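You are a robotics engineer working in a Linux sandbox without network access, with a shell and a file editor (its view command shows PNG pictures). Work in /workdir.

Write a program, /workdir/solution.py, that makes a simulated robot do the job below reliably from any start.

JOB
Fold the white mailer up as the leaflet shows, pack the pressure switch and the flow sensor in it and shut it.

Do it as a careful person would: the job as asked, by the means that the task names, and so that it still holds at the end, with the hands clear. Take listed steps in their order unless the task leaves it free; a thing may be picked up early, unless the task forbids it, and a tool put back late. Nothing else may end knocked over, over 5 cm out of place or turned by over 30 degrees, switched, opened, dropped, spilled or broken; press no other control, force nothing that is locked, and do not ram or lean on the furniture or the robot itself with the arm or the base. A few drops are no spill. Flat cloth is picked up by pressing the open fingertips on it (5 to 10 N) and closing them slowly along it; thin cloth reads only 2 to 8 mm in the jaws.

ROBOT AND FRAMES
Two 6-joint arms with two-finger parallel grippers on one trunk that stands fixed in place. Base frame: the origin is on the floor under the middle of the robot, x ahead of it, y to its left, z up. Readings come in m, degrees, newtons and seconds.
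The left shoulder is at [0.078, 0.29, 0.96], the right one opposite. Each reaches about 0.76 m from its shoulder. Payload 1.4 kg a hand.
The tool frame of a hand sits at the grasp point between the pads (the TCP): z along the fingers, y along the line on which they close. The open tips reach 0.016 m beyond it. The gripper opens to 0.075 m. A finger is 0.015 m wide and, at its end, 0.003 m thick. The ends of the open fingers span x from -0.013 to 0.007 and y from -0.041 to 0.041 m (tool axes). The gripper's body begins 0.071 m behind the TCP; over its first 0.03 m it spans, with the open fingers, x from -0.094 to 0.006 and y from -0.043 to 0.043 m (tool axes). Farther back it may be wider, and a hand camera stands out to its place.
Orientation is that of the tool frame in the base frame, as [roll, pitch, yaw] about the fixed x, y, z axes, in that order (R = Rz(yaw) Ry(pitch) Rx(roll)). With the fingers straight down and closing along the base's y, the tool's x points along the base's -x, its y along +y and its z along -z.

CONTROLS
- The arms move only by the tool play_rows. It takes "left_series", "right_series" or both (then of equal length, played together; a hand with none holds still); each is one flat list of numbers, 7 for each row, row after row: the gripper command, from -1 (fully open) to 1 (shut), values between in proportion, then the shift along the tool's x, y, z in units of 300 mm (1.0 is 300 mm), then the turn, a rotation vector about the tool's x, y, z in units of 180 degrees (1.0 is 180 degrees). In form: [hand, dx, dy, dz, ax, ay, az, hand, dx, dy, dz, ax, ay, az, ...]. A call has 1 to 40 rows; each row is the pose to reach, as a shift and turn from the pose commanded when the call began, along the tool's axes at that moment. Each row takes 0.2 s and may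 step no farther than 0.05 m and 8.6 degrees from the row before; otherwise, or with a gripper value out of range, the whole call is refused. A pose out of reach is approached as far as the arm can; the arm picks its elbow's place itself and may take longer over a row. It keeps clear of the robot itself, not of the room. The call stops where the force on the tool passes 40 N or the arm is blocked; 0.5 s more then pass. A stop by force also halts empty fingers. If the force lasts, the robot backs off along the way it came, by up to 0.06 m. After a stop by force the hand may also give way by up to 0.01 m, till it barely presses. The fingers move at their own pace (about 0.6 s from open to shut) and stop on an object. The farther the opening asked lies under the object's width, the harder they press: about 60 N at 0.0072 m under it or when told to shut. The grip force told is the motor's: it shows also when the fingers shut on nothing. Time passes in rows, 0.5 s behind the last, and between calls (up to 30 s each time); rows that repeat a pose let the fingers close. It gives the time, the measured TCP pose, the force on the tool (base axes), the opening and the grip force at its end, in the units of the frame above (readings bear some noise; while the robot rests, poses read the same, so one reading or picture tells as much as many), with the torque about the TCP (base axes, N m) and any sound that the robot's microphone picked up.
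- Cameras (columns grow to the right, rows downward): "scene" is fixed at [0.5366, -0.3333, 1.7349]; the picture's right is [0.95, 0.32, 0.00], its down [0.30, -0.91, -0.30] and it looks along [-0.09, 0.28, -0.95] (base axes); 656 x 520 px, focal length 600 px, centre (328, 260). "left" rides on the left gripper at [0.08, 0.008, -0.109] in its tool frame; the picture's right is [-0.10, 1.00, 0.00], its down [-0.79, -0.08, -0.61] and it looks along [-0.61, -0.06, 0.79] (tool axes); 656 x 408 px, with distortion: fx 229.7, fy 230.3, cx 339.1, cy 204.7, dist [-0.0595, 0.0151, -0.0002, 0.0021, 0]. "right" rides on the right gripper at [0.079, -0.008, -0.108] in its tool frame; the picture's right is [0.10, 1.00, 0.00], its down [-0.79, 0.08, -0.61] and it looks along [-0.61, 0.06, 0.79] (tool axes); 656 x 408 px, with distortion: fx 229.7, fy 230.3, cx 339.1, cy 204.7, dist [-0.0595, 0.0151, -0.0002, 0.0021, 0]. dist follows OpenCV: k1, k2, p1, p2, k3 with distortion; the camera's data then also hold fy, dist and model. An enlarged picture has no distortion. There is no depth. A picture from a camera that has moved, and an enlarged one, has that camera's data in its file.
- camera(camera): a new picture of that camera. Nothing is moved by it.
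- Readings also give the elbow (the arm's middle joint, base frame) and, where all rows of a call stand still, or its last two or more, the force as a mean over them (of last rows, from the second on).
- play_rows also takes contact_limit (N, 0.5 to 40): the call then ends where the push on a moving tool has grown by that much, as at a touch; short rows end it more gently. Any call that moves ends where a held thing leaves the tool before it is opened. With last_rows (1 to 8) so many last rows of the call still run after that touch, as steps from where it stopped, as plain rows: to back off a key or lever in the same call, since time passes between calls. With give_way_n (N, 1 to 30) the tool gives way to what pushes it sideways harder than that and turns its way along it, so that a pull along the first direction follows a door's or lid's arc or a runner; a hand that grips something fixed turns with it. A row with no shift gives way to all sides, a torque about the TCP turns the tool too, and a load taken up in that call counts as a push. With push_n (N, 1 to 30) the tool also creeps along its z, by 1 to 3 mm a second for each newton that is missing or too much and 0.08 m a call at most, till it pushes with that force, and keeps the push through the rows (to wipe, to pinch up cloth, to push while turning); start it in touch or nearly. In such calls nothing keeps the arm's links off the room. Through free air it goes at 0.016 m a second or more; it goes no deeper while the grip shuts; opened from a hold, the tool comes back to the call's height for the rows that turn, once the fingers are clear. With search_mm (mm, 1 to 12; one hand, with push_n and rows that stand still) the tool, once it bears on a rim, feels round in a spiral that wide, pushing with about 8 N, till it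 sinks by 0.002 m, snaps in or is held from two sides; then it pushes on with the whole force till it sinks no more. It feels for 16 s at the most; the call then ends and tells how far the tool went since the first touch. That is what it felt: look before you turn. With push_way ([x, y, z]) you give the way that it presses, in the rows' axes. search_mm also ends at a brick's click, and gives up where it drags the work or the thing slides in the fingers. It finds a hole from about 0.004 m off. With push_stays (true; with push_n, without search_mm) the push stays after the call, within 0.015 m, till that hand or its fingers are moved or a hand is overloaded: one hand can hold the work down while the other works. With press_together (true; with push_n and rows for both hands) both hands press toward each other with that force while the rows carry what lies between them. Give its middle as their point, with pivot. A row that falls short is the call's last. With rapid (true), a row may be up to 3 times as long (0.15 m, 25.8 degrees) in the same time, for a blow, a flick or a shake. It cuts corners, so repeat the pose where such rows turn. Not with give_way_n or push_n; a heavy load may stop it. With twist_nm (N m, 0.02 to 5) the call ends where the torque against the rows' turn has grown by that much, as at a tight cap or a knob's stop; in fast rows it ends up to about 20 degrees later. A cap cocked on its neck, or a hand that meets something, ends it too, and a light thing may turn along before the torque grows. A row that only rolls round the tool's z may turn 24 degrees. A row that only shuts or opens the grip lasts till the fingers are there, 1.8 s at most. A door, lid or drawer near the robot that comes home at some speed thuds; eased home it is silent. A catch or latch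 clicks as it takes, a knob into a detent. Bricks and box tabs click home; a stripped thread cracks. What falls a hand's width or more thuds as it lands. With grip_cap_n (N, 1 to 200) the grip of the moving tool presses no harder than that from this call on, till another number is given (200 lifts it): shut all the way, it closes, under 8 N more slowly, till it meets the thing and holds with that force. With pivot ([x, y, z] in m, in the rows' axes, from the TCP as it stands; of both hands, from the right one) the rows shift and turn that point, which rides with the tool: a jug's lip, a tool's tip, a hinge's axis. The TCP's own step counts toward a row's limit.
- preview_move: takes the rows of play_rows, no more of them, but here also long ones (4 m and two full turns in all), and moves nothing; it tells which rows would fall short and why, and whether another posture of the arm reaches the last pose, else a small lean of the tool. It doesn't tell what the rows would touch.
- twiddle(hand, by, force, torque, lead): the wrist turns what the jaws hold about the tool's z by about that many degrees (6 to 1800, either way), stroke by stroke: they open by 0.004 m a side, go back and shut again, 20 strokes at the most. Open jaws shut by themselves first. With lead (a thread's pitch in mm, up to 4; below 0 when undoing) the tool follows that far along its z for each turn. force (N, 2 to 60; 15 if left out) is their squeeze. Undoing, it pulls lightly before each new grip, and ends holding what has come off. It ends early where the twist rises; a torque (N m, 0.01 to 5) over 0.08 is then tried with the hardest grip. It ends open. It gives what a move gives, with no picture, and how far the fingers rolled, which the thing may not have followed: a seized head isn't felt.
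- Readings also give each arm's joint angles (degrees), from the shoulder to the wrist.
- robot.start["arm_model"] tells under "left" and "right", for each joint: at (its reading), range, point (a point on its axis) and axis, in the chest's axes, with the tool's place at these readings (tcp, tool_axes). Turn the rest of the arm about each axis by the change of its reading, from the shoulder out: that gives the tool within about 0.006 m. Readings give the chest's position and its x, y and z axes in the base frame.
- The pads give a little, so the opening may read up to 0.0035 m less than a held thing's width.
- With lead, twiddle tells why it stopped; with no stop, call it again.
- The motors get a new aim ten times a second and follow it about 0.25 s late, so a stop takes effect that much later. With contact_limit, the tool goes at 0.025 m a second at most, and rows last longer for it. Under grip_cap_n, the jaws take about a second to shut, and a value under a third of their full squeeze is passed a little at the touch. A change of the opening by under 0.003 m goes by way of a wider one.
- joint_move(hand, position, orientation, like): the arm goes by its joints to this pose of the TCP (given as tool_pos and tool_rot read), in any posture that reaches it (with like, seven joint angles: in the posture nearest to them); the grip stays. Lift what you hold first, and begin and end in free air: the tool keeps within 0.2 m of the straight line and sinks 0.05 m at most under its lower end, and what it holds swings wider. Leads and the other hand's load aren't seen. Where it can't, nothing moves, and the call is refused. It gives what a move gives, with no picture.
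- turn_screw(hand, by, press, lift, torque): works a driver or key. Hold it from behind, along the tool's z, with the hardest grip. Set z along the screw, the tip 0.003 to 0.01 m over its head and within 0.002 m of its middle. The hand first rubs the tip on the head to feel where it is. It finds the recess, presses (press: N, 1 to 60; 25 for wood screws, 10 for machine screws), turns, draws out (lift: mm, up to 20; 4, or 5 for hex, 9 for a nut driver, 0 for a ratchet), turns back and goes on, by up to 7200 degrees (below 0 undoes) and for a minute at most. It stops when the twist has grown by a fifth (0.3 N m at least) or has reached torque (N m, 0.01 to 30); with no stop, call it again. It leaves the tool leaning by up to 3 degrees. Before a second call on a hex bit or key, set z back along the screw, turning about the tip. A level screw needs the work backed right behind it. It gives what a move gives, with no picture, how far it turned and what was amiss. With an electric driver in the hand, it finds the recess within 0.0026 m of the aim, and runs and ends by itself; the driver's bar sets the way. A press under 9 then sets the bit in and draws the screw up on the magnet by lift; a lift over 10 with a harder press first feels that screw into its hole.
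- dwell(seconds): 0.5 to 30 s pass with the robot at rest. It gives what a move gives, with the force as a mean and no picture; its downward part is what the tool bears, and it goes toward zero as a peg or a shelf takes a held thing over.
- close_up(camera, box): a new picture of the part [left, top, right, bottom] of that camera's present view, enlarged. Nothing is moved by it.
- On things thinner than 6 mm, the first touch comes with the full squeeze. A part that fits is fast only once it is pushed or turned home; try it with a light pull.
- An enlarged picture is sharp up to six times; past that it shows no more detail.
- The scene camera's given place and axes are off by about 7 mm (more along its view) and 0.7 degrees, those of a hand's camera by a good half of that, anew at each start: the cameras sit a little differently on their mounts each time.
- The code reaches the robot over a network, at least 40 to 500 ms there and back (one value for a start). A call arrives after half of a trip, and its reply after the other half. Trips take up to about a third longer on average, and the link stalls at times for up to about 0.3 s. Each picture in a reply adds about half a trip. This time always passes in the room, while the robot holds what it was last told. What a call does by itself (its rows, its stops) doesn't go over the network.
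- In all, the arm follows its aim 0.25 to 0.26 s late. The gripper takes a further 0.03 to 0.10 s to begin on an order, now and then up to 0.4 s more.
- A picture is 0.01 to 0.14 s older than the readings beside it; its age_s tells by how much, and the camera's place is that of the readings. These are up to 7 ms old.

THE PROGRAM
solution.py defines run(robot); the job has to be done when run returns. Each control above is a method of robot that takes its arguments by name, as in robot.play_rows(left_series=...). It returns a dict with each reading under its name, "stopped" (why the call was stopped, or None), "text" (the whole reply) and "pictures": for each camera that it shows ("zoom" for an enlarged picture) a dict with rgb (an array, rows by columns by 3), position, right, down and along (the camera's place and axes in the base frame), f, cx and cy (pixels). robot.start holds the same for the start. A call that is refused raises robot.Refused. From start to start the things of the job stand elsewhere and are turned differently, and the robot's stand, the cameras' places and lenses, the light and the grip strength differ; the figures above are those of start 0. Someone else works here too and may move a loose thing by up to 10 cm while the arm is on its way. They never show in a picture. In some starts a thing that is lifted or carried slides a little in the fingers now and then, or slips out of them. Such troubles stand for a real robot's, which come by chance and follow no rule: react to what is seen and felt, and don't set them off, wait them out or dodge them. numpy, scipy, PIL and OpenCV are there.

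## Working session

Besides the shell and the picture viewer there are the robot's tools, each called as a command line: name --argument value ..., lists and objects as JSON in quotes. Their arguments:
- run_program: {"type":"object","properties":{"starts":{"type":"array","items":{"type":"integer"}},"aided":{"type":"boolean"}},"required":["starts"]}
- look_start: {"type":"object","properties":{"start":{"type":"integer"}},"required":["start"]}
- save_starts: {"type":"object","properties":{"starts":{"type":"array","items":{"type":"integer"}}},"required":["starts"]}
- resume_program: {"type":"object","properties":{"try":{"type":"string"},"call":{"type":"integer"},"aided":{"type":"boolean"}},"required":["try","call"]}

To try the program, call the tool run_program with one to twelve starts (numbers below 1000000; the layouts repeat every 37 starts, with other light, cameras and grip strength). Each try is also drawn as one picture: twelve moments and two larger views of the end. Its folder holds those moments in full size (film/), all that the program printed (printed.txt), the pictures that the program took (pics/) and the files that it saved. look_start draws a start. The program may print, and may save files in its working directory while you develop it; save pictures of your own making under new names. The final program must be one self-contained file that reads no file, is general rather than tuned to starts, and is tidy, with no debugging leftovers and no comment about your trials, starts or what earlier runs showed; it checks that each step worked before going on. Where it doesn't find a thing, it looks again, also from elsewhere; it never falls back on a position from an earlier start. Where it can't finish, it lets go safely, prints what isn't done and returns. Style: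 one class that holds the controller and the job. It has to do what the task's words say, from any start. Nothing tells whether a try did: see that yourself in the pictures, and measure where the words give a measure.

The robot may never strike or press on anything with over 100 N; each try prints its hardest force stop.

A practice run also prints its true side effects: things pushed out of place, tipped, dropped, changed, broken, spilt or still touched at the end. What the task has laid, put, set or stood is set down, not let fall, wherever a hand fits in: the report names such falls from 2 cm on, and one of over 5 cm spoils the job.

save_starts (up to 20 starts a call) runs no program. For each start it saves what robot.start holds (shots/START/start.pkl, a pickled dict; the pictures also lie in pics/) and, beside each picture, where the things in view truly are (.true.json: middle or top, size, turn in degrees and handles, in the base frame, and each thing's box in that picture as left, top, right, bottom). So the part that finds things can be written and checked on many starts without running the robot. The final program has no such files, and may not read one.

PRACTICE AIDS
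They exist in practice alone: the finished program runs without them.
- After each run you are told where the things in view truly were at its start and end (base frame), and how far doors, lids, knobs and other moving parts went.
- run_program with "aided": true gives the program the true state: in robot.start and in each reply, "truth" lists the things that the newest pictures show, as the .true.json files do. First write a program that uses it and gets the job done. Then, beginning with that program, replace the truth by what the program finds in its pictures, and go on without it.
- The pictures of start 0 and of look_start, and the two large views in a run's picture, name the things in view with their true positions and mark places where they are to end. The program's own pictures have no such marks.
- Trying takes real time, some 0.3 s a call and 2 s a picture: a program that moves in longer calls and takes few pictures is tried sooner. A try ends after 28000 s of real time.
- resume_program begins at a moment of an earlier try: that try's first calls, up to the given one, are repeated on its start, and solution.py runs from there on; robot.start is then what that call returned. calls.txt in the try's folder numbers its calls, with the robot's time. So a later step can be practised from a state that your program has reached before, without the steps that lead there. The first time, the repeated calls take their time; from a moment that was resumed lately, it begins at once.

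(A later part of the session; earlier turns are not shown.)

```bash
cd /workdir && cat src/g_job.py
```

```text
    # ------------------------------------------------------------ getting the mailer in hand and in place

    def approach(self, act, **doubts):
        """Travels to an act's first move and looks from there, till the mailer is found where it was thought to be."""
        for _ in range(3):
            self.travel(placed(self.frame, act[0]))
            if self.look(act[0].side, **doubts) < 14:
                return
            require(self.fits_here(act) > -0.4, "the mailer has been moved")
        raise Snag("the mailer does not stay in its place")

    def slide(self, goal):
        """Slides the flat blank by one stroke toward a goal."""
        detours = self.place + self.chance.random((400, 1)) * (goal - self.place) + self.chance.normal(size=(400, 3)) * (45, 45, 15)
        corners, lack = route(self.place, goal, lambda places: self.mailer_room(frames_at(places), self.shape), 25, np.array([6, 6, 2]), detours)
        way = next((corner for corner in corners[1:] if norm((corner - self.place) * (1, 1, 3)) > 20), goal) - self.place
        way /= max(1, abs(way[2]) / 55, norm(way[:2]) / 220)
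        spots = [spot for spot in SPOTS if spot[1] < 50 or self.shape.get("back", 0) < 12]
        pairs = [pair for pair in itertools.permutations(spots, 2) if 150 < norm(pair[0] - pair[1]) < 260]
        for end in self.place + np.outer((1, 0.5, 0.25), way):
            act = min((sliding(self.place, end, pair) for pair in pairs), key=lambda act: self.leeway(act, end[None])[2][0])
            if self.leeway(act, end[None])[1][0] > 0.3:
                break
        else:
            raise Snag("there is no room to slide the blank")
        self.gather(act[1])
        if self.look(*HANDS) < 14:
            self.perform(act, end)
            self.look(*HANDS, doubt=14)

    def slide_for(self, act):
        """Slides the flat blank till there is room for an act."""
        for attempt in range(9):
            goal, leeway = self.station(act)
            if self.fits_here(act) > min(leeway - 0.2, 0.9) - 0.1 * attempt:
                return
            self.slide(goal)
        raise Snag("the blank could not be slid to where there is room")

    def take(self, side, hold):
        """Pinches the card, and then lets the other hand go."""
        if not self.holders:
            self.park(-side)
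        self.approach(taking(hold(side, self.shape), 75, 38))
        self.holders.add(side)
        self.perform(taking(hold(side, self.shape), 75, 38))
        require(0.8 < self.opening(side) < 11, "the jaws missed the card")
        self.leave(-side)

    def leave(self, side):
        if side in self.holders:
            self.holders.remove(side)
            self.perform(leaving(self.hold(side), 75, 32))

    def take_any(self):
        leeways = {(side, hold): self.fits_here(taking(hold(side, self.shape), 75, 38)) for side, hold in self.holds()}
        require(max(leeways.values(), default=-1) > -0.6, "the mailer lies where no hand can take it")
        self.take(*max(leeways, key=leeways.get))

    def carry_for(self, act, **terms):
        """The holding hand takes the mailer to where there is most room for an act."""
        (side,) = self.holders
        goal, leeway = self.station(carrying(self.hold(side)) + act, **terms)
        require(leeway > -0.4, "there is no room to work")
        self.park(-side)
        self.perform(carrying(self.hold(side)), goal)
        require(self.opening(side) > 0.8, "the mailer has slipped out of the jaws")

    def bring(self, act):
        if self.fits_here([{}, self.hold(*self.holders)] + act) < 1.2:
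            self.carry_for(act)

    def get_hold(self, side, hold):
        """Gets the mailer into a hand; if it is out of that hand's reach, the other one brings it."""
        def act(side, hold):
            return taking(hold(side, self.shape), 75, 38)

        if side in self.holders and apart(self.hold(side).hand, hold(side, self.shape).hand)[0] < 25:
            return
        if not self.holders and self.fits_here(act(side, hold)) < 0.3:
            self.take_any()
        if -side in self.holders:
            self.bring(act(side, hold) + leaving(self.hold(-side), 75, 32))
        elif self.fits_here(act(side, hold)) < 0.3:
            self.bring(act(side, hold))
        self.leave(side)
        self.take(side, hold)

    def holds(self):
        """The holds that the mailer offers as it is."""
        def offered(side):
            return {lid_hold: self.angle("back") > 30 and self.angle(("wing", side)) < 20,
                    front_hold: self.angle("front") > 55 and self.angle("lid") < 15,
                    wall_hold: self.angle(("inner", side)) > 80}

        return [(side, hold) for side in HANDS for hold, there in offered(side).items() if there]

    # ------------------------------------------------------------ the job

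    def get_under_front(self):
        """Pries the front wall off the bench and gets a finger of the right hand under it."""
        self.slide_for(FIRST_FOLDS)
        self.gather((PRY_DOWN[0], UNDER_FRONT[0]))
        self.approach(FIRST_FOLDS[1:])
        self.travel(placed(self.frame, UNDER_FRONT[0]))
        self.perform(PRY_DOWN + UNDER_FRONT[:2])
        self.perform(PRY_UP, grip=14)
        self.perform(UNDER_FRONT[2:], grip=14)
        self.perform(PRY_OFF)

    def fold_front(self):
        """On the way, the back wall gets its first crease: it is pinned down while the floor is raised."""
        self.get_under_front()
        if self.angle("back") > 22:
            self.begin(PIN_FLOOR)
        else:
            self.begin(PIN_BACK + RAISE_FLOOR)
            self.perform(PIN_BACK[:0:-1] + LAY_FLOOR)
        self.look(RIGHT, unsure=["front", "back"])
        require(self.angle("back") > 22, "the walls did not come up")
        self.perform(overfolding(self.angle("front")) + PIN_FLOOR[::-1])
        self.look(*HANDS, unsure=["front"])
        require(self.angle("front") > 58, "the front wall does not stand")

    def fold_back(self):
        self.get_hold(LEFT, ear_hold)
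        self.park(RIGHT)
        act = raising_back(self.shape["back"])
        self.perform(act, self.station(act + leaving(act[-2], 75, 32) + taking(lid_hold(LEFT, act[-1]), 75, 38))[0])
        self.leave(LEFT)
        self.look(LEFT, doubt=12, unsure=["back"])
        require(self.shape["back"] > 55, "the back wall does not stand")

    def steady(self, side, act, back):
        """Holds the mailer by its lid where there is room for the other hand's act."""
        self.get_hold(side, lid_hold)
        self.bring([steadying(side, back)] + act)
        self.perform([steadying(side, self.shape["back"]), steadying(side, back), {"back": back, "lid": 0}])
        self.approach(act)

    def fold_ears(self, side):
        ears = [("back ear", side), ("front ear", side)]
        self.steady(-side, folding_ears(side, {**self.shape, "back": 80}), 80)
        self.perform(folding_ears(side, self.shape))
        self.look(side, unsure=ears)
        require(all(self.shape[ear] > 45 for ear in ears), "an ear does not stay in")

    def crease_side(self, side):
        self.steady(-side, creasing_side(side, steadying(-side, 80)), 80)
        self.perform(creasing_side(side, self.hold(-side)))
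        self.look(side, unsure=[("outer", side)])
        require(self.shape["outer", side] > 30, "the side wall did not come up")

    def square_up(self, side):
        """Gets both ears of a side into that hand's jaws, with the front and back walls upright."""
        def turning():
            return taking(slant_front_hold(-side, self.shape), 75, 38) + squaring_front(-side, self.shape["front"])

        self.steady(-side, pinching_ears(side) + turning(), 84)
        self.perform(pinching_ears(side))
        require(0.8 < self.opening(side) < 5, "the jaws missed the ears")
        self.holders.add(side)
        self.perform([self.hold(side)] * 2, grip=4)
        self.leave(-side)
        self.approach(turning(), unsure=["front"])
        self.perform(turning())
        self.perform(easing_walls(self.hold(side)), grip=5)
        self.perform([self.hold(side)] * 3)
        self.perform(leaving(slant_front_hold(-side, self.shape), 75, 32))
        self.look(-side, unsure=["front", "back"])
        require(min(self.angle("front"), self.angle("back")) > 81, "the walls do not stay upright")

    def lock_side(self, side):
        self.bring(standing_side(side) + rolling(side) + clamping(side))
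        self.perform([led(self.hold(-side), press=8)])
        self.approach(standing_side(side))
        clicks = self.clicks
        self.perform(standing_side(side) + rolling(side))
        for press, grip in itertools.product((21, 25, 28), (200, 12, 7.5, 4)):
            if self.clicks == clicks:
                self.perform(clamping(side) * (grip == 200) + locking(side, press), grip=grip)
        self.perform(locking(side, 0), grip=12)
        self.perform(off_side(side) + [{("outer", side): 90, ("top", side): 80, ("inner", side): 100}])
        require(self.clicks > clicks, "the tab did not click home")

    def first_side(self):
        self.square_up(LEFT)
        self.lock_side(RIGHT)

    def second_side(self):
        self.get_hold(RIGHT, wall_hold)
        self.lock_side(LEFT)

    def spot(self, item, camera, reach):
        """Seeks an item with a camera, within reach of where it was last seen; notes where it is and tells whether it was found."""
        near = self.things.get(item, self.things[TRAY]).frame[:3, 3] * (1, 1, 0)
        roughly = find_block(self.shot(camera).view, item, near, reach)
        for guess in ([roughly.frame[:3, 3] * (1, 1, 0)] if roughly else []) + [near]:
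            foot = 4.0 if block_room(self.things[TRAY], guess) < 5 else 0.0
            block = find_block(self.shot(camera, guess + CORNERS * (75, 75, 25)).view, item, guess, 70, foot)
            if block:
                self.things[item] = block
                return True
        return False

    def seek(self, item):
        """Finds an item with the scene camera or else, from a few places, with the hands' cameras."""
        if self.spot(item, SCENE, 500) or self.spot(item, RIGHT, 100):
            return
        for side in HANDS:
            self.leave(side)
        self.park_both()
        if self.spot(item, SCENE, 500):
            return
        last = self.things.get(item, self.things[TRAY]).frame[:3, 3]
        for side, target in itertools.product((RIGHT, LEFT), (last, (last + self.frame[:3, 3]) / 2, self.frame[:3, 3])):
            with contextlib.suppress(Snag):
                self.travel(self.vantage(side, target))
            found = self.spot(item, side, 500) or self.spot(item, SCENE, 500)
            self.park(side)
            if found:
                return
        raise Snag(f"the {item} was not found")

    def grasp_for(self, item, mind_mailer=True):
        leeway = self.hand_leeway(self.things[item].frame @ GRASPS.hand, 55, item, mind_mailer)
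        best = np.argmin(GRASPS.awkward + 30 * np.maximum(0.7 - leeway, 0) ** 2)
        require(leeway[best] > 0, f"the {item} cannot be grasped where it lies")
        return Grasp(*(column[best] for column in GRASPS))

    def clear_way(self, items):
        """Puts the mailer where it can be packed and is out of the way of the hand that fetches the items."""
        fetching = [picking(self.things[item].frame @ self.grasp_for(item, False).hand, JAWS)[:3] for item in items]
        balls = hull(RIGHT, solve(RIGHT, np.array([move.hand for act in fetching for move in act])), JAWS)
        arm, radii = cKDTree(balls.reshape(-1, 3)), np.r_[np.tile(np.maximum(BALL_RADII, 25), len(balls)), 0]

        def room(places):
            distance, nearest = arm.query(carry(frames_at(places), outline_points(self.shape, 45)), distance_upper_bound=110)
            return (distance - radii[nearest]).min(1)

        act = [{}] + [beat for u in BAYS for beat in stowing(u)]
        if room(self.place[None])[0] < (45 if self.holders else 20) or self.fits_here(act) < 0.6:
            if not self.holders:
                self.take_any()
            self.carry_for(act, places=STATIONS[::3][room(STATIONS[::3]) > 55], together=False)
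        for side in HANDS:
            self.leave(side)
        self.park(LEFT)

    def pick(self, item):
        """Makes sure from close by that an item is still in its place, and lifts it."""
        block, grasp = self.things[item], self.grasp_for(item)
        self.travel(picking(block.frame @ grasp.hand, JAWS)[0])
        require(self.spot(item, RIGHT, 130), f"the {item} is gone from its place")
        along, across, _ = carry(inv(block.frame), self.things[item].frame[:3, 3])
        require(np.hypot(along, across) < 22, f"the {item} has been moved")
        self.last_pick = picking(block.frame @ pose((0.2 * along, 0.8 * across, 0)) @ grasp.hand, grasp.opening)
        self.go(self.last_pick)
        require(self.laden(RIGHT), f"the jaws missed the {item}")
        del self.things[item]
        return grasp

    def note_if_packed(self, item):
        """An item that was just seen counts as packed if it lies in the mailer, clear of the lid's flaps and of the other bay."""
        block = self.things[item]
        u, v, _ = carry(inv(self.frame) @ block.frame, CORNERS * block.size).T
        if np.abs(u).max() < 60 and -44 < v.min() and v.max() < 54 and (self.packed or min(u.max(), -u.min()) < 8):
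            self.packed[item] = u.mean()
            del self.things[item]

    def pack_next(self):
        """Packs the nearer of the items that are not in the mailer yet."""
        count, items = len(self.packed), [item for item in ITEMS if item not in self.packed]
        self.park(LEFT)
        for item in items:
            self.seek(item)
            self.note_if_packed(item)
        if len(self.packed) > count or not items:
            return
        self.clear_way(items)
        item = min(items, key=lambda item: norm(self.things[item].frame[:2, 3] - (SHOULDER_X, -SHOULDER_Y)))
        bay = next((np.clip(u - 54 * np.sign(u), -36, 36) for u in self.packed.values()), BAYS[0])
        act = stowing(bay, self.pick(item), self.opening(RIGHT))
        self.approach(act)
        require(self.laden(RIGHT), f"the {item} has slipped out of the jaws")
        self.perform(act[:2])
        self.perform(act[2:], grip=7)
        self.things[item] = Block(self.frame @ lying(bay, 0, 90), BLOCKS[item], 0)
        self.seek(item)
        self.note_if_packed(item)
        require(item in self.packed, f"the {item} does not lie well in the mailer")

    def fold_tuck(self):
        self.get_hold(LEFT, lid_hold)
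        self.bring(swinging_tuck(self.shape))
        self.approach(swinging_tuck(self.shape))
        self.perform(swinging_tuck(self.shape))
        self.look(RIGHT, unsure=["tuck"])
        require(self.angle("tuck") > 35, "the tuck did not fold over")

    def fold_wing(self, side, then=()):
        """Folds a wing flat on the lid and keeps hold of both."""
        def act():
            holds = [self.hold(holder) for holder in self.holders]
            return swinging_wing(side, self.shape, holds) * (self.angle(("wing", side)) < 38) + flattening_wing(side, self.shape, holds)

        if not self.holders and self.fits_here(act()) < 0.3:
            self.take_any()
            self.carry_for(act(), together=False)
            self.leave(*self.holders)
            self.park_both()
        if self.holders:
            self.bring(act() + list(then))
        self.approach(act())
        self.perform(act())
        self.holders.add(side)
        require(3.5 < self.opening(side) < 10, "the wing did not fold over")

    def fold_wings(self):
        """Ends with the lid half down, its right wing inside the box and its left wing in the left hand."""
        if self.angle(("wing", RIGHT)) < 75:
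            self.get_hold(LEFT, lid_hold)
        self.fold_wing(RIGHT)
        self.leave(LEFT)
        self.fold_wing(LEFT, tilting_lid(self.shape) + off_wing(RIGHT, {**self.shape, "lid": 44}))
        self.perform(tilting_lid(self.shape))
        self.holders.remove(RIGHT)
        self.perform(off_wing(RIGHT, self.shape))

    def shut_lid(self):
        def acts():
            hold, lowered = self.hold(LEFT), {**self.shape, "lid": 68}
            return folding_tuck(hold, self.shape), lowering_lid(hold, self.shape), shutting(led(hold, refold("lid", self.shape, lid=68)), lowered)

        self.fold_wings()
        self.bring(sum(acts(), []))
        self.approach(sum(acts(), []))
        for act in acts():
            self.perform(act)
        self.holders.remove(LEFT)
        self.inspect(["lid"])
        require(self.angle("lid") > 85, "the lid does not stay shut")

    def steps(self):
        """Each step's words, its method, and the creases that may stand anyhow if it is broken off."""
        walls = ["front", "back"]
        steps = [("find the mailer", self.survey, None),
                 ("make room", lambda: self.slide_for(FIRST_FOLDS), []),
                 ("fold the front wall up", self.fold_front, walls),
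                 ("fold the back wall up", self.fold_back, walls)]
        for side in (RIGHT, LEFT):
            ears = [("front ear", side), ("back ear", side)]
            steps += [(f"fold the {HANDS[side]} ears in", partial(self.fold_ears, side), walls + ears),
                      (f"raise the {HANDS[side]} wall", partial(self.crease_side, side), walls + ears + [("outer", side)])]
        return steps + [("roll and lock the right wall", self.first_side, walls),
                        ("roll and lock the left wall", self.second_side, []),
                        ("pack the first item", self.pack_next, []),
                        ("pack the second item", self.pack_next, []),
                        ("fold the tuck over", self.fold_tuck, ["tuck"]),
                        ("fold the wings in and shut the lid", self.shut_lid, ["lid", "tuck", ("wing", LEFT), ("wing", RIGHT)])]

    def let_go(self):
        """Puts a held item back where it was taken, and draws both hands out of the mailer."""
        if self.laden(RIGHT) and self.last_pick:
            self.go([Move(RIGHT, pose(max(0, 90 - self.hand(RIGHT)[2, 3]) * Z) @ self.hand(RIGHT))])
            self.travel(self.last_pick[-1])
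            self.go(self.last_pick[-1:1:-2] + self.last_pick[2:3] * 2 + self.last_pick[1::-1])
        card = cKDTree(card_points(self.shape))
        for side in sorted(HANDS, key=self.holders.__contains__):
            if card.query(self.hand(side)[:3, 3])[0] < 45:
                move = Move(side, self.hand(side), min(self.opening(side) + 18, JAWS) * (self.opening(side) > 0.8))
                for away in (backed(move, 70, move.opening), led(move, pose(60 * Z))):
                    with contextlib.suppress(Snag):
                        self.go([move, move, away])
                        break
        self.holders.clear()

    def inspect(self, unsure):
        """Looks at the mailer afresh with all three cameras, the hands well clear of it."""
        self.park_both()
        views = []
        for side in HANDS:
            with contextlib.suppress(Snag):
                self.travel(self.vantage(side, carry(self.frame, (0, 20, 40))))
                views.append(self.shot(side).view)
            self.park(side)
        self.make_out(views + [self.shot(SCENE, card_points(self.shape)).view], 20, unsure)

    def do_job(self):
        steps = self.steps()
        for number, (words, step, creases) in enumerate(steps):
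            for attempt in range(5):
                try:
                    if attempt and creases is not None:
                        self.let_go()
                        self.inspect(creases)
                    step()
                    break
                except Snag as snag:
                    print(f"Trying to {words}: {snag}.")
            else:
                with contextlib.suppress(Snag):
                    self.let_go()
                    self.park_both()
                print("Not done: " + "; ".join(step[0] for step in steps[number:]) + ".")
                return
        print("The mailer is folded, packed and shut.")


def run(robot):
    MailerPacker(robot).do_job()
```

```bash
cd /workdir && cat src/a_geo.py src/e_plan.py; cat b.sh o.sh
```

```text
"""Folds the white mailer, packs the pressure switch and the flow sensor in it and shuts it.

Lengths are in mm and angles in degrees. The world frame is the robot's base frame raised to the bench top.
The mailer's frame lies on the bench under the middle of its floor: u to its right, v toward its lid, z up.
"""
import contextlib
import itertools
import re
from collections import namedtuple
from functools import partial

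import cv2
import numpy as np
from scipy.ndimage import gaussian_filter1d, map_coordinates
from scipy.optimize import least_squares
from scipy.spatial import ConvexHull, cKDTree
from scipy.spatial.transform import Rotation

inv, norm = np.linalg.inv, np.linalg.norm
X, Y, Z = np.eye(3)
LEFT, SCENE, RIGHT = -1, 0, 1
HANDS = {LEFT: "left", RIGHT: "right"}
CAMERAS = {**HANDS, SCENE: "scene"}


# ---------------------------------------------------------------- poses

def cos(degrees):
    return np.cos(np.radians(degrees))


def sin(degrees):
    return np.sin(np.radians(degrees))


def atan(y, x):
    return np.degrees(np.arctan2(y, x))


def wrap(degrees):
    return (degrees + 180) % 360 - 180


def unit(v):
    v = np.asarray(v, float)
    return v / np.maximum(norm(v, axis=-1, keepdims=True), 1e-12)


def pose(position=(0, 0, 0), rotation=np.eye(3)):
    position, rotation = np.asarray(position), np.asarray(rotation)
    out = np.zeros(np.broadcast_shapes(position.shape[:-1], rotation.shape[:-2]) + (4, 4))
    out[..., :3, :3], out[..., :3, 3], out[..., 3, 3] = rotation, position, 1
    return out


def turn(axis, degrees, about=(0, 0, 0)):
    """The motion that turns round an axis through a point; degrees may be an array."""
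    a, b, c = axis
    cross = np.array([[0, -c, b], [c, 0, -a], [-b, a, 0]])
    degrees = np.asarray(degrees, float)[..., None, None]
    rotation = np.eye(3) + sin(degrees) * cross + (1 - cos(degrees)) * (cross @ cross)
    return pose(about - rotation @ about, rotation)


def lying(x, y, yaw):
    return pose((x, y, 0)) @ turn(Z, yaw)


def yaw_of(frame):
    return atan(frame[1, 0], frame[0, 0])


def nudge(six):
    """A small motion from three shifts and a rotation vector."""
    return pose(six[:3], Rotation.from_rotvec(six[3:6], degrees=True).as_matrix())


def carry(frame, points):
    """Points given in a frame (or in each of a stack of frames), in the frame's parent."""
    points = np.asarray(points, float)
    if points.ndim == 1:
        return frame[..., :3, :3] @ points + frame[..., :3, 3]
    return points @ np.swapaxes(frame[..., :3, :3], -1, -2) + frame[..., None, :3, 3]


def aim(tip, along, camera_side):
    """The hand's pose with its fingertips at a point, its fingers along a direction and its camera to one side."""
    z = unit(along)
    x = unit(camera_side - z * (z @ camera_side))
    return pose(tip, np.column_stack([x, np.cross(z, x), z]))


def leaning(heading, lean):
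    """The direction that leans from straight down toward a heading."""
    return np.array([cos(heading) * sin(lean), sin(heading) * sin(lean), -cos(lean)])


def apart(a, b):
    """Distance and angle between poses."""
    trace = (a[..., :3, :3] * b[..., :3, :3]).sum((-1, -2))
    return norm(a[..., :3, 3] - b[..., :3, 3], axis=-1), np.degrees(np.arccos(np.clip((trace - 1) / 2, -1, 1)))


def between(a, b, shares):
    shares = np.asarray(shares)[:, None]
    twist = Rotation.from_matrix(a[:3, :3].T @ b[:3, :3]).as_rotvec()
    return pose(a[:3, 3] + shares * (b[:3, 3] - a[:3, 3]), a[:3, :3] @ Rotation.from_rotvec(shares * twist).as_matrix())


# ---------------------------------------------------------------- the arms
# A hand's pose is that of its tool frame moved out to the fingertips.

BENCH = 740.0
TIP = 16.0
JAWS = 75.0
SHOULDER_X, SHOULDER_Y, SHOULDER_Z = 60.0, 300.0, 960.0 - BENCH
UPPER_ARM, FOREARM, FOREARM_RISE, WRIST, PALM, PALM_OFFSET = 264.0, 245.0, 60.0, 74.0, 166.3 + TIP, 43.9
JOINT_RANGE = np.array([[-148, 173], [-88, 118], [2, 175], [-88, 88], [2, 178], [-118, 118]], float)
JOINT_ZERO = np.array([0, 0, 90, 0, 90, 0], float)
JOINT_STIFFNESS = np.array([330, 330, 330, 15, 16, 11]) * 1e3 * np.pi / 180
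PARKED = np.array([-25, -15, 125, 60, 90, 0], float)


def chain(side, joints):
    """The hand's pose, and a point and the direction of each joint's axis, for one or many sets of joint angles."""
    top = SHOULDER_Z + UPPER_ARM + FOREARM_RISE
    points = np.array([[0, 0, SHOULDER_Z], [20, 0, SHOULDER_Z], [20, 0, SHOULDER_Z + UPPER_ARM], [20 + FOREARM, 0, top],
                       [20 + FOREARM + WRIST, 0, top], [55 + FOREARM + WRIST, 0, top]]) + (SHOULDER_X, -side * SHOULDER_Y, 0)
    axes = np.array([side * Z, Y, Y, Y, -side * Z, side * X])
    link, moved_points, moved_axes = np.eye(4), [], []
    for point, axis, angle in zip(points, axes, np.moveaxis(joints - JOINT_ZERO, -1, 0)):
        link = link @ turn(axis, angle, point)
        moved_points.append(carry(link, point))
        moved_axes.append(link[..., :3, :3] @ axis)
    hand = link @ pose(points[4] + (PALM, 0, -PALM_OFFSET), np.column_stack([-Z, Y, X]))
    return hand, np.stack(moved_points, -2), np.stack(moved_axes, -2)


def solve(side, hand):
    """Joint angles for one or many poses of the hand. Out of reach, the elbow's angle falls below its range."""
    wrist = carry(hand, (-PALM_OFFSET, 0, -PALM)) - (SHOULDER_X, -side * SHOULDER_Y, SHOULDER_Z)
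    pan = atan(wrist[..., 1], wrist[..., 0])
    local = turn(Z, -pan) @ hand
    pitch = atan(-local[..., 2, 2], local[..., 0, 2])
    swing = np.degrees(np.arcsin(np.clip(local[..., 1, 2], -1, 1)))
    roll = atan(local[..., 1, 0], local[..., 1, 1])
    out = norm(wrist[..., :2], axis=-1) - 20 - WRIST * cos(pitch)
    up = wrist[..., 2] + WRIST * sin(pitch)
    lower = np.hypot(FOREARM, FOREARM_RISE)
    stretch = (out ** 2 + up ** 2 - UPPER_ARM ** 2 - lower ** 2) / (2 * UPPER_ARM * lower)
    bend = np.degrees(np.arccos(np.clip(stretch, -1, 1)))
    shoulder = atan(out, up) - atan(lower * sin(bend), UPPER_ARM + lower * cos(bend))
    elbow = bend + atan(FOREARM_RISE, FOREARM)
    return np.stack([side * pan, shoulder, np.where(stretch < 1, elbow, 100 * (1 - stretch)),
                     wrap(pitch - shoulder - elbow + 90), 90 - side * swing, side * roll], -1)


# What the readings don't tell of an arm: six joint offsets, its camera's seat (shift, turn) and its shoulder's shift.
# Of the scene camera: its seat.
ARM_SPREAD = np.array([.3, .3, .3, 3, 3, 3, 3, 3, 3, .3, .3, .3, 4, 4, 10])
FAULT_SPREAD = {LEFT: ARM_SPREAD, RIGHT: ARM_SPREAD, SCENE: np.array([7, 7, 15, .6, .6, .6])}
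SHOULDER_PITCH = 1.2


def sag(side, joints):
    """How far the joints stand beyond their readings under the weight of the wrist and the hand."""
    hand, points, axes = chain(side, joints)
    masses = np.stack([points[..., 4, :], points[..., 5, :], carry(hand, (-44, 0, -111))], -2)
    levers = np.einsum("m,...jmi->...ji", (0.47, 0.4, 0.7), masses[..., None, :, :] - points[..., None, :])
    moments = (np.cross(levers, -9.81e-3 * Z) * axes).sum(-1)
    return moments * (0, 0, 0, 0.48, 1.25, 0) + (0, SHOULDER_PITCH, 0, 0, 0, 0)


def shoulder_seat(faults):
    return pose(faults[12:]) @ turn(Y, -SHOULDER_PITCH, (SHOULDER_X, 0, SHOULDER_Z - 41))


def true_hand(side, joints, faults):
    """Where the hand is when its joints read so."""
    return shoulder_seat(faults) @ chain(side, joints + faults[:6] + sag(side, joints))[0]


def true_joints(side, hand, faults):
    """What the joints read when the hand is there."""
    joints = solve(side, inv(shoulder_seat(faults)) @ hand) - faults[:6]
    return joints - sag(side, joints - sag(side, joints))


def strain(side, joints, pushes):
    """How far the soft joints must be led on for the fingertips to exert these forces and moments (N, N mm)."""
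    hand, points, axes = chain(side, joints)
    levers = np.concatenate([np.cross(axes, hand[..., None, :3, 3] - points), axes], -1)
    return (levers @ pushes[..., None])[..., 0] / JOINT_STIFFNESS


def beads(a, b, radius, count):
    return np.column_stack([np.linspace(a, b, count), np.full(count, radius)])


FINGER_BALLS = np.vstack([[(0, 0, -5, 7), (-4, 0, -16, 10), (-6, 0, -29, 12), (-8, 3, -45, 15), (-10, 9, -62, 17), (-10, 13, -78, 17)],
                          beads((-20, 0, -36), (-84, 4, -74), 12, 5), beads((-32, 6, -66), (-58, 6, -78), 16, 2)])
PALM_BALLS = np.vstack([beads((x, -33, -95), (x, 33, -95), 12, 5) for x in (-86, -65, -44, -24, -4)]
                       + [beads((-44, 0, -126), (-44, 0, -186), 30, 4), beads((-20, 0, -142), (70, 0, -142), 8, 7),
                          [(86, 0, -138, 20)]])
FINGERS = 2 * len(FINGER_BALLS)
BALL_RADII = np.r_[FINGER_BALLS[:, 3], FINGER_BALLS[:, 3], PALM_BALLS[:, 3], [30] * 6, [35] * 10, [40] * 4]
SHY_RADII = np.r_[BALL_RADII[:-20], [40] * 20]  # The robot keeps its wrists farther from each other than from the room.


def hull(side, joints, opening=0):
    """Middles of the balls (of BALL_RADII) that stand for an arm's bulk; the fingers come first."""
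    hand, points, axes = chain(side, joints)
    shoulder, elbow, wrist, swivel = (points[..., i, :] for i in (1, 2, 3, 4))
    motor, across = -side * axes[..., 4, :], axes[..., 3, :]
    rods = ((swivel + 30 * motor, swivel + 75 * motor, 3), (swivel + 50 * motor, wrist, 3),
            (wrist - 15 * across, wrist + 15 * across, 2), (wrist, elbow, 8), ((shoulder + elbow) / 2, elbow, 4))
    finger = FINGER_BALLS[:, :3] + np.asarray(opening)[..., None, None] / 2 * Y
    return np.concatenate([carry(hand, part) for part in (finger, finger * (1, -1, 1), PALM_BALLS[:, :3])]
                          + [np.linspace(a, b, n, axis=-2) for a, b, n in rods], -2)


def joint_room(joints):
    """Degrees left to the nearest end of a joint's range; a nearly straight elbow counts as an end."""
    return np.minimum(joints - JOINT_RANGE[:, 0] - (0, 0, 22, 0, 10, 0), JOINT_RANGE[:, 1] - joints - (0, 0, 10, 0, 10, 0))


# ---------------------------------------------------------------- the mailer
# A shape is a dict: where the floor lies (the keys of PLACE) and each panel's angle at its crease. What is left out is 0.

Panel = namedtuple("Panel", "parent hinge axis outline")
CARD = 3.0


def cut_panels():
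    """The blank as it lies flat. Panels that come in pairs are named (kind, side)."""
    def both(half):
        return half + [(-u, v) for u, v in half[::-1] if u]

    ear = [(80, 54.7), (123, 54.7), (126.8, 58.8), (126.8, 88.6), (102, 103.2), (80, 104.8)]
    cut = {"floor": (None, (0, 0), X, both([(83.3, -51.5), (83.3, 51.5)])),
           "front": ("floor", (0, -51.5), -X, both([(0, -95.6), (5.5, -97), (9.3, -101), (10.9, -106.6), (80, -106.6), (80, -51.5)])),
           "back": ("floor", (0, 51.5), X, both([(80, 51.5), (80, 106.6)])),
           "lid": ("back", (0, 106.6), X, both([(72.1, 106.6), (72.1, 206.1)])),
           "tuck": ("lid", (0, 206.1), X, both([(67, 206.1), (67, 235), (65.5, 242.3), (61.3, 248.5), (55, 252.7), (48, 254.2)]))}
    for side in HANDS:
        pairs = {"front ear": ("front", [(u, -v) for u, v in ear[::-1]]),
                 "back ear": ("back", ear),
                 "outer": ("floor", [(83.3, -51.5), (88, -53.1), (138.4, -53.1), (138.4, 53.1), (88, 53.1), (83.3, 51.5)]),
                 "top": (("outer", side), [(138.4, -49), (145.1, -48.7), (145.1, 48.7), (138.4, 49)]),
                 "inner": (("top", side), [(145.1, -48.7), (197.3, -45.8), (197.3, -9.8), (200.3, -7.8), (200.3, 7.8),
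                                           (197.3, 9.8), (197.3, 45.8), (145.1, 48.7)]),
                 "wing": ("lid", [(72.1, 108.8), (79, 110), (87, 114), (95, 120.5), (103, 129.5), (110, 139.5),
                                  (117.3, 151.3), (117.3, 183.3), (72.1, 199)])}
        for kind, (parent, outline) in pairs.items():
            cut[kind, side] = (parent, (side * outline[0][0], 0), -side * Y, [(side * u, v) for u, v in outline][::side])
    return {name: Panel(parent, np.r_[hinge, CARD / 2], axis, np.column_stack([outline, np.full(len(outline), CARD / 2)]))
            for name, (parent, hinge, axis, outline) in cut.items()}


PANELS = cut_panels()
NAMES = list(PANELS)
PLACE = ("x", "y", "yaw", "z", "tip", "roll")


def folded(name, shape):
    """The motion that takes a panel from the flat blank to where the creases' angles put it."""
    panel = PANELS[name]
    if panel.parent is None:
        return np.eye(4)
    return folded(panel.parent, shape) @ turn(panel.axis, shape.get(name, 0), panel.hinge)


def floor_frame(shape):
    x, y, yaw, z, tip, roll = (shape.get(key, 0) for key in PLACE)
    return pose(z * Z) @ lying(x, y, yaw) @ turn(X, tip, PANELS["back"].hinge) @ turn(Y, roll)


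def panel_frames(shape):
    frames = {"floor": floor_frame(shape)}
    for name in NAMES[1:]:
        parent, hinge, axis, _ = PANELS[name]
        frames[name] = frames[parent] @ turn(axis, shape[name], hinge) if shape.get(name) else frames[parent]
    return np.array(list(frames.values()))


def on_panels(frames, panels, points, is_point=1):
    """Points (or directions) of the flat blank, each moved with the panel of that number."""
    return np.einsum("nij,nj->ni", frames[panels, :3, :3], points) + is_point * frames[panels, :3, 3]


def panel_chart():
    chart = np.full((2400, 2400), -1, np.int16)
    for number, panel in enumerate(PANELS.values()):
        cv2.fillPoly(chart, [np.round(panel.outline[:, 1::-1] * 4 + 1200).astype(np.int32)], number)
    return chart


PANEL_CHART = panel_chart()


def panel_at(points):
    """The number of the panel at points of the flat blank, or -1."""
    cells = np.clip(points[..., :2] * 4 + 1200.5, 0, 2399).astype(int)
    return PANEL_CHART[cells[..., 0], cells[..., 1]]


def rim_samples(step=5.0):
    """Points along all cuts and creases: place, outward direction, panel, and the panel beyond the crease or -1."""
    samples = []
    for number, panel in enumerate(PANELS.values()):
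        for a, b in zip(panel.outline, np.roll(panel.outline, -1, 0)):
            count, outward = int(round(norm(b - a) / step)), np.cross(unit(b - a), Z)
            for point in a + np.outer(np.arange(count) + 0.5, b - a) / count:
                beyond = panel_at(point + 0.6 * outward)
                if beyond < number:
                    samples.append((point, outward, number, beyond))
    return [np.array(column) for column in zip(*samples)]


RIM, RIM_OUTWARD, RIM_PANEL, RIM_BEYOND = rim_samples()
SHEET = np.array([p for p in itertools.product(np.arange(-196, 200, 8.), np.arange(-104, 254, 8.), [CARD / 2])
                  if panel_at(np.array(p)) >= 0])


def card_points(shape):
    """Points all over the mailer."""
    return on_panels(panel_frames(shape), np.r_[RIM_PANEL, panel_at(SHEET)], np.vstack([RIM, SHEET]))


def outline_points(shape, spacing):
    """Some points along the mailer's cuts and creases, in its own frame."""
    points = on_panels(panel_frames({**shape, "x": 0, "y": 0, "yaw": 0}), RIM_PANEL, RIM)
    return points[np.unique(np.round(points / spacing), axis=0, return_index=True)[1]]


# ---------------------------------------------------------------- where there is room to work

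TRUNK = Block(pose((0, 0, 785 - BENCH)), (320, 760, 71), 0)
STATIONS = np.array(list(itertools.product(range(270, 600, 10), range(-200, 310, 12), range(-150, 20, 4))), float)


def block_room(block, points):
    """Distance of points from a block; below 0 inside."""
    into = inv(block.frame @ pose(block.size[2] / 2 * Z))
    beyond = np.abs(into[:3, :3] @ points.reshape(-1, 3).T + into[:3, 3:]) - np.array(block.size)[:, None] / 2
    return (norm(np.maximum(beyond, 0), axis=0) + np.minimum(beyond.max(0), 0)).reshape(points.shape[:-1])


def arms_room(balls, others):
    squares = (balls ** 2).sum(-1)[..., None] + (others ** 2).sum(-1)[..., None, :] - 2 * balls @ np.swapaxes(others, -1, -2)
    return (np.sqrt(np.abs(squares)) - SHY_RADII - SHY_RADII[:, None]).min((-1, -2))


def frames_at(places):
    return pose(places * (1, 1, 0)) @ turn(Z, places[:, 2])


def line(start, end, step):
    return np.linspace(start, end, int(np.abs((end - start) / step).max()) + 2)


def route(start, goal, room, wanted, step, detours):
    """The corners of a way from start to goal that keeps the wanted room (less near its ends), by up to two detours; and what it lacks."""
    ends = room(np.array([start, goal]))

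    def lack(a, b):
        points = line(a, b, step)
        near_ends = [have - 2 + np.abs((points - end) / step).max(1) for end, have in zip((start, goal), ends)]
        return max(0, (np.minimum(wanted, np.minimum(*near_ends)) - room(points)).max())

    best = (lack(start, goal), [start, goal])
    tried = []
    for via in sorted(detours, key=lambda via: norm((via - start) / step) + norm((via - goal) / step)):
        if not best[0] or len(tried) > 300:
            break
        if lack(via, via) < 3:
            tried.append((via, lack(start, via), lack(via, goal)))
            best = min(best, (max(tried[-1][1:]), [start, via, goal]), key=lambda way: way[0])
    firsts, seconds = (sorted(tried, key=lambda entry: entry[leg])[:10] for leg in (1, 2))
    for (a, first, _), (b, _, last) in itertools.product(firsts, seconds):
        if max(first, last) < best[0]:
            best = min(best, (max(first, last, lack(a, b)), [start, a, b, goal]), key=lambda way: way[0])
    return best[::-1]
# brief: snags, stops and the last lines of each try of a run
for f in /workdir/runs/${1}*/out.txt; do echo "#" $(basename $(dirname $f)) $(grep -c SNAG $f) snags, last $(grep '^== [0-9]' $f | tail -1 | cut -c3-24) $(tail -1 $f); grep -B${2:-1} 'SNAG\|Error' $f | grep -v '^--' | cut -c1-230; grep '   ! ' $f | grep -v click | cut -c4-80 | head -4; done
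for r in "$@"; do for f in /workdir/runs/${r}*/out.txt; do echo "#" $(basename $(dirname $f)); grep -v "  cal" $f; done; done
```

```bash
cd /workdir && sh o.sh 102_start0 | cut -c1-260 | head -120
```

```text
# 102_start0
== 0 find the mailer t=0 cpu=1
40 survey: box(0, 0, 0, 0) front? LOOK 0.97/380
== 1 make room t=106 cpu=36
   station 370,40,-34 0.5 from 327,63,-38
48 slide: L(0 165 83)-1+1-3 o0.0 F2 R(115 -0 83)-2+1-2 o0.0 F5 box(-12, 4, -3, 0)
   station 370,40,-34 0.5 from 364,47,-37
== 2 fold the front wall up t=130 cpu=43
   station 370,40,-34 0.5 from 364,47,-37
56 approach: box(-1, 0, 0, 0) LOOK 0.95/482
58 get_under_front: L(-35 -77 1)-2+1-2 o63.3 F15 R(30 -126 6)-1-2+0 o0.0 F2 box(-2, -2, 0, 0)
59 get_under_front: L(-35 -76 14)-2+6-5 o47.3 F17 box(-1, -1, 0, 0) front=5
60 get_under_front: R(30 -92 13)+2-5-5 o0.0 F6 box(-11, 7, 7, 0)
61 get_under_front: L(-35 -77 73)+0-2+0 o74.5 F3 box(-10, 8, 8, 0)
64 fold_front: L(-0 92 3)-3+1+1 o0.0 F14 R(30 -91 28)+0+0+1 o0.0 F2
65 fold_front: L(10 20 3)-3-1+0 o0.0 F24
67 fold_front: box(-1, -4, 1, 0) LOOK 0.89/429 front~0(4)
67 do_job: L(20 5 3)-3-0+0 o0.0 F24 R(26 -108 28)+0-0+0 o0.0 F2 SNAG the walls did not come up ['fold_front']
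78 inspect: box(0, 1, 0, 0) front? LOOK 0.96/1032
== 2 fold the front wall up t=205 cpu=48
   station 370,52,-34 0.5 from 358,62,-29
83 approach: box(-1, 1, 0, 0) LOOK 0.89/437
85 get_under_front: L(-35 -77 1)-0+1-2 o63.3 F17 R(30 -126 6)-1+1+1 o0.0 F1 box(0, -2, 0, 0)
86 get_under_front: L(-35 -76 14)-1+3-4 o60.2 F21 front=28
87 get_under_front: R(30 -92 13)-2-2-2 o0.0 F2
88 get_under_front: L(-35 -77 73)-1-0-2 o74.9 F2 box(-2, 2, 1, 2) front=13
91 fold_front: L(-0 92 3)-3-0+1 o0.0 F17 R(30 -91 28)-1+0-1 o0.0 F2 box(-2, 15, 2, 38) back=37
92 fold_front: L(10 20 3)-3+0-0 o0.0 F26 box(-1, 3, 2, 0) front=31 back=35
94 fold_front: box(0, 1, 1, 0) LOOK 0.92/493
   ! 95 stopped stopped in row 11 (left hand): the force on the tool passed 
95 do_job: L(12 21 5)+0+0+0 o0.3 F9 R(24 -24 30)+0+0+0 o0.0 F3 box(0, 8, 1, 0) front=132 SNAG stopped in row 11 (left hand): the force on the tool passed its limit  ['fold_front', 'perform', 'go', 'play']
106 inspect: box(1, 0, 0, 0) front=73 LOOK 0.88/1087
== 2 fold the front wall up t=283 cpu=54
   station 370,52,-34 0.5 from 367,77,-24
111 approach: box(0, 0, 0, 0) LOOK 0.87/480
113 get_under_front: L(-35 -77 1)-4-1-2 o63.0 F18 R(30 -127 6)+0-3-1 o0.0 F3 box(0, -2, 0, 0)
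114 get_under_front: L(-35 -76 14)-4+12-8 o30.1 F15 box(0, -4, 0, 0) front=79
115 get_under_front: R(30 -92 13)-1-3-4 o0.0 F2 box(-1, -5, 0, 0) front=104
116 get_under_front: L(-35 -77 73)-3-0-3 o74.9 F1 box(-1, 0, 0, 0) front=73
118 fold_front: L(10 20 3)-9-3-2 o0.0 F28 box(1, -1, 0, 0)
120 fold_front: box(0, 1, 0, 0) LOOK 0.86/452
   ! 121 stopped stopped in row 10 (left hand): the force on the tool passed 
121 do_job: L(6 20 5)+0+0+0 o0.0 F6 R(29 -19 33)+0+0+0 o0.0 F3 box(-2, 9, 1, 0) front=134 feL=-3 feR=-3 SNAG stopped in row 10 (left hand): the force on the tool passed its limit  ['fold_front', 'perform', 'go', 'play']
== end t=320 cpu=59
```

```bash
cd /workdir && ls runs/102_start0 runs/102_start0/film; sed -n 93,97p runs/102_start0/calls.txt | cut -c1-400; cat build.py; ls dev; wc -c dev/*
```

```text
runs/102_start0:
calls.txt
film
film.png
looks.pkl
marks.pkl
out.txt
pics
printed.txt
solution.py

runs/102_start0/film:
00_0s.png
01_17s.png
02_37s.png
03_55s.png
04_76s.png
05_100s.png
06_130s.png
07_160s.png
08_194s.png
09_230s.png
10_275s.png
11_321s.png
93 252.7 s camera
94 253.4 s close_up
95 257.2 s play_rows
96 259.7 s play_rows
97 262.2 s play_rows
"""build.py final | build.py LAST SNAGS [STEP run...] | build.py snippet.py run:call..."""
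import sys,glob,pickle,base64,zlib
src=''.join(open(f).read() for f in sorted(glob.glob('/workdir/src/*.py'))); a=sys.argv[1:]; S=[]; snip=''
def marks(r): return [(d.split('/')[-1],pickle.load(open(d+'/marks.pkl','rb'))) for d in sorted(glob.glob(f'/workdir/runs/{r}' if '_' in r else f'/workdir/runs/{r}_*'))]
if a[0].endswith('.py'):
    snip=open(a[0]).read(); compile(snip,'snip','exec')
    for r,c in (x.split(':') for x in a[1:]): S.append(pickle.loads(marks(r)[0][1]['c'+c]))
    a=[0,0]
if a[0]!='final':
    for r in a[3:]:
        for d,M in marks(r):
            if int(a[2]) in M: S.append(pickle.loads(M[int(a[2])])); print(d,'call',S[-1][2]['n'],end='; ')
    src+=open('/workdir/dev/wrap.py').read()+f"SNIP={snip!r}\nLAST={a[0]}\nSNAGS={a[1]}\nSTATES={base64.b64encode(zlib.compress(pickle.dumps(S)))!r}\n"
compile(src,'solution.py','exec'); open('/workdir/solution.py','w').write(src)
dry.py
dry2.py
layouts.py
sub.py
tools.py
wrap.py
 2554 dev/dry.py
  325 dev/dry2.py
 1212 dev/layouts.py
  550 dev/sub.py
 5027 dev/tools.py
 6089 dev/wrap.py
15757 total
```

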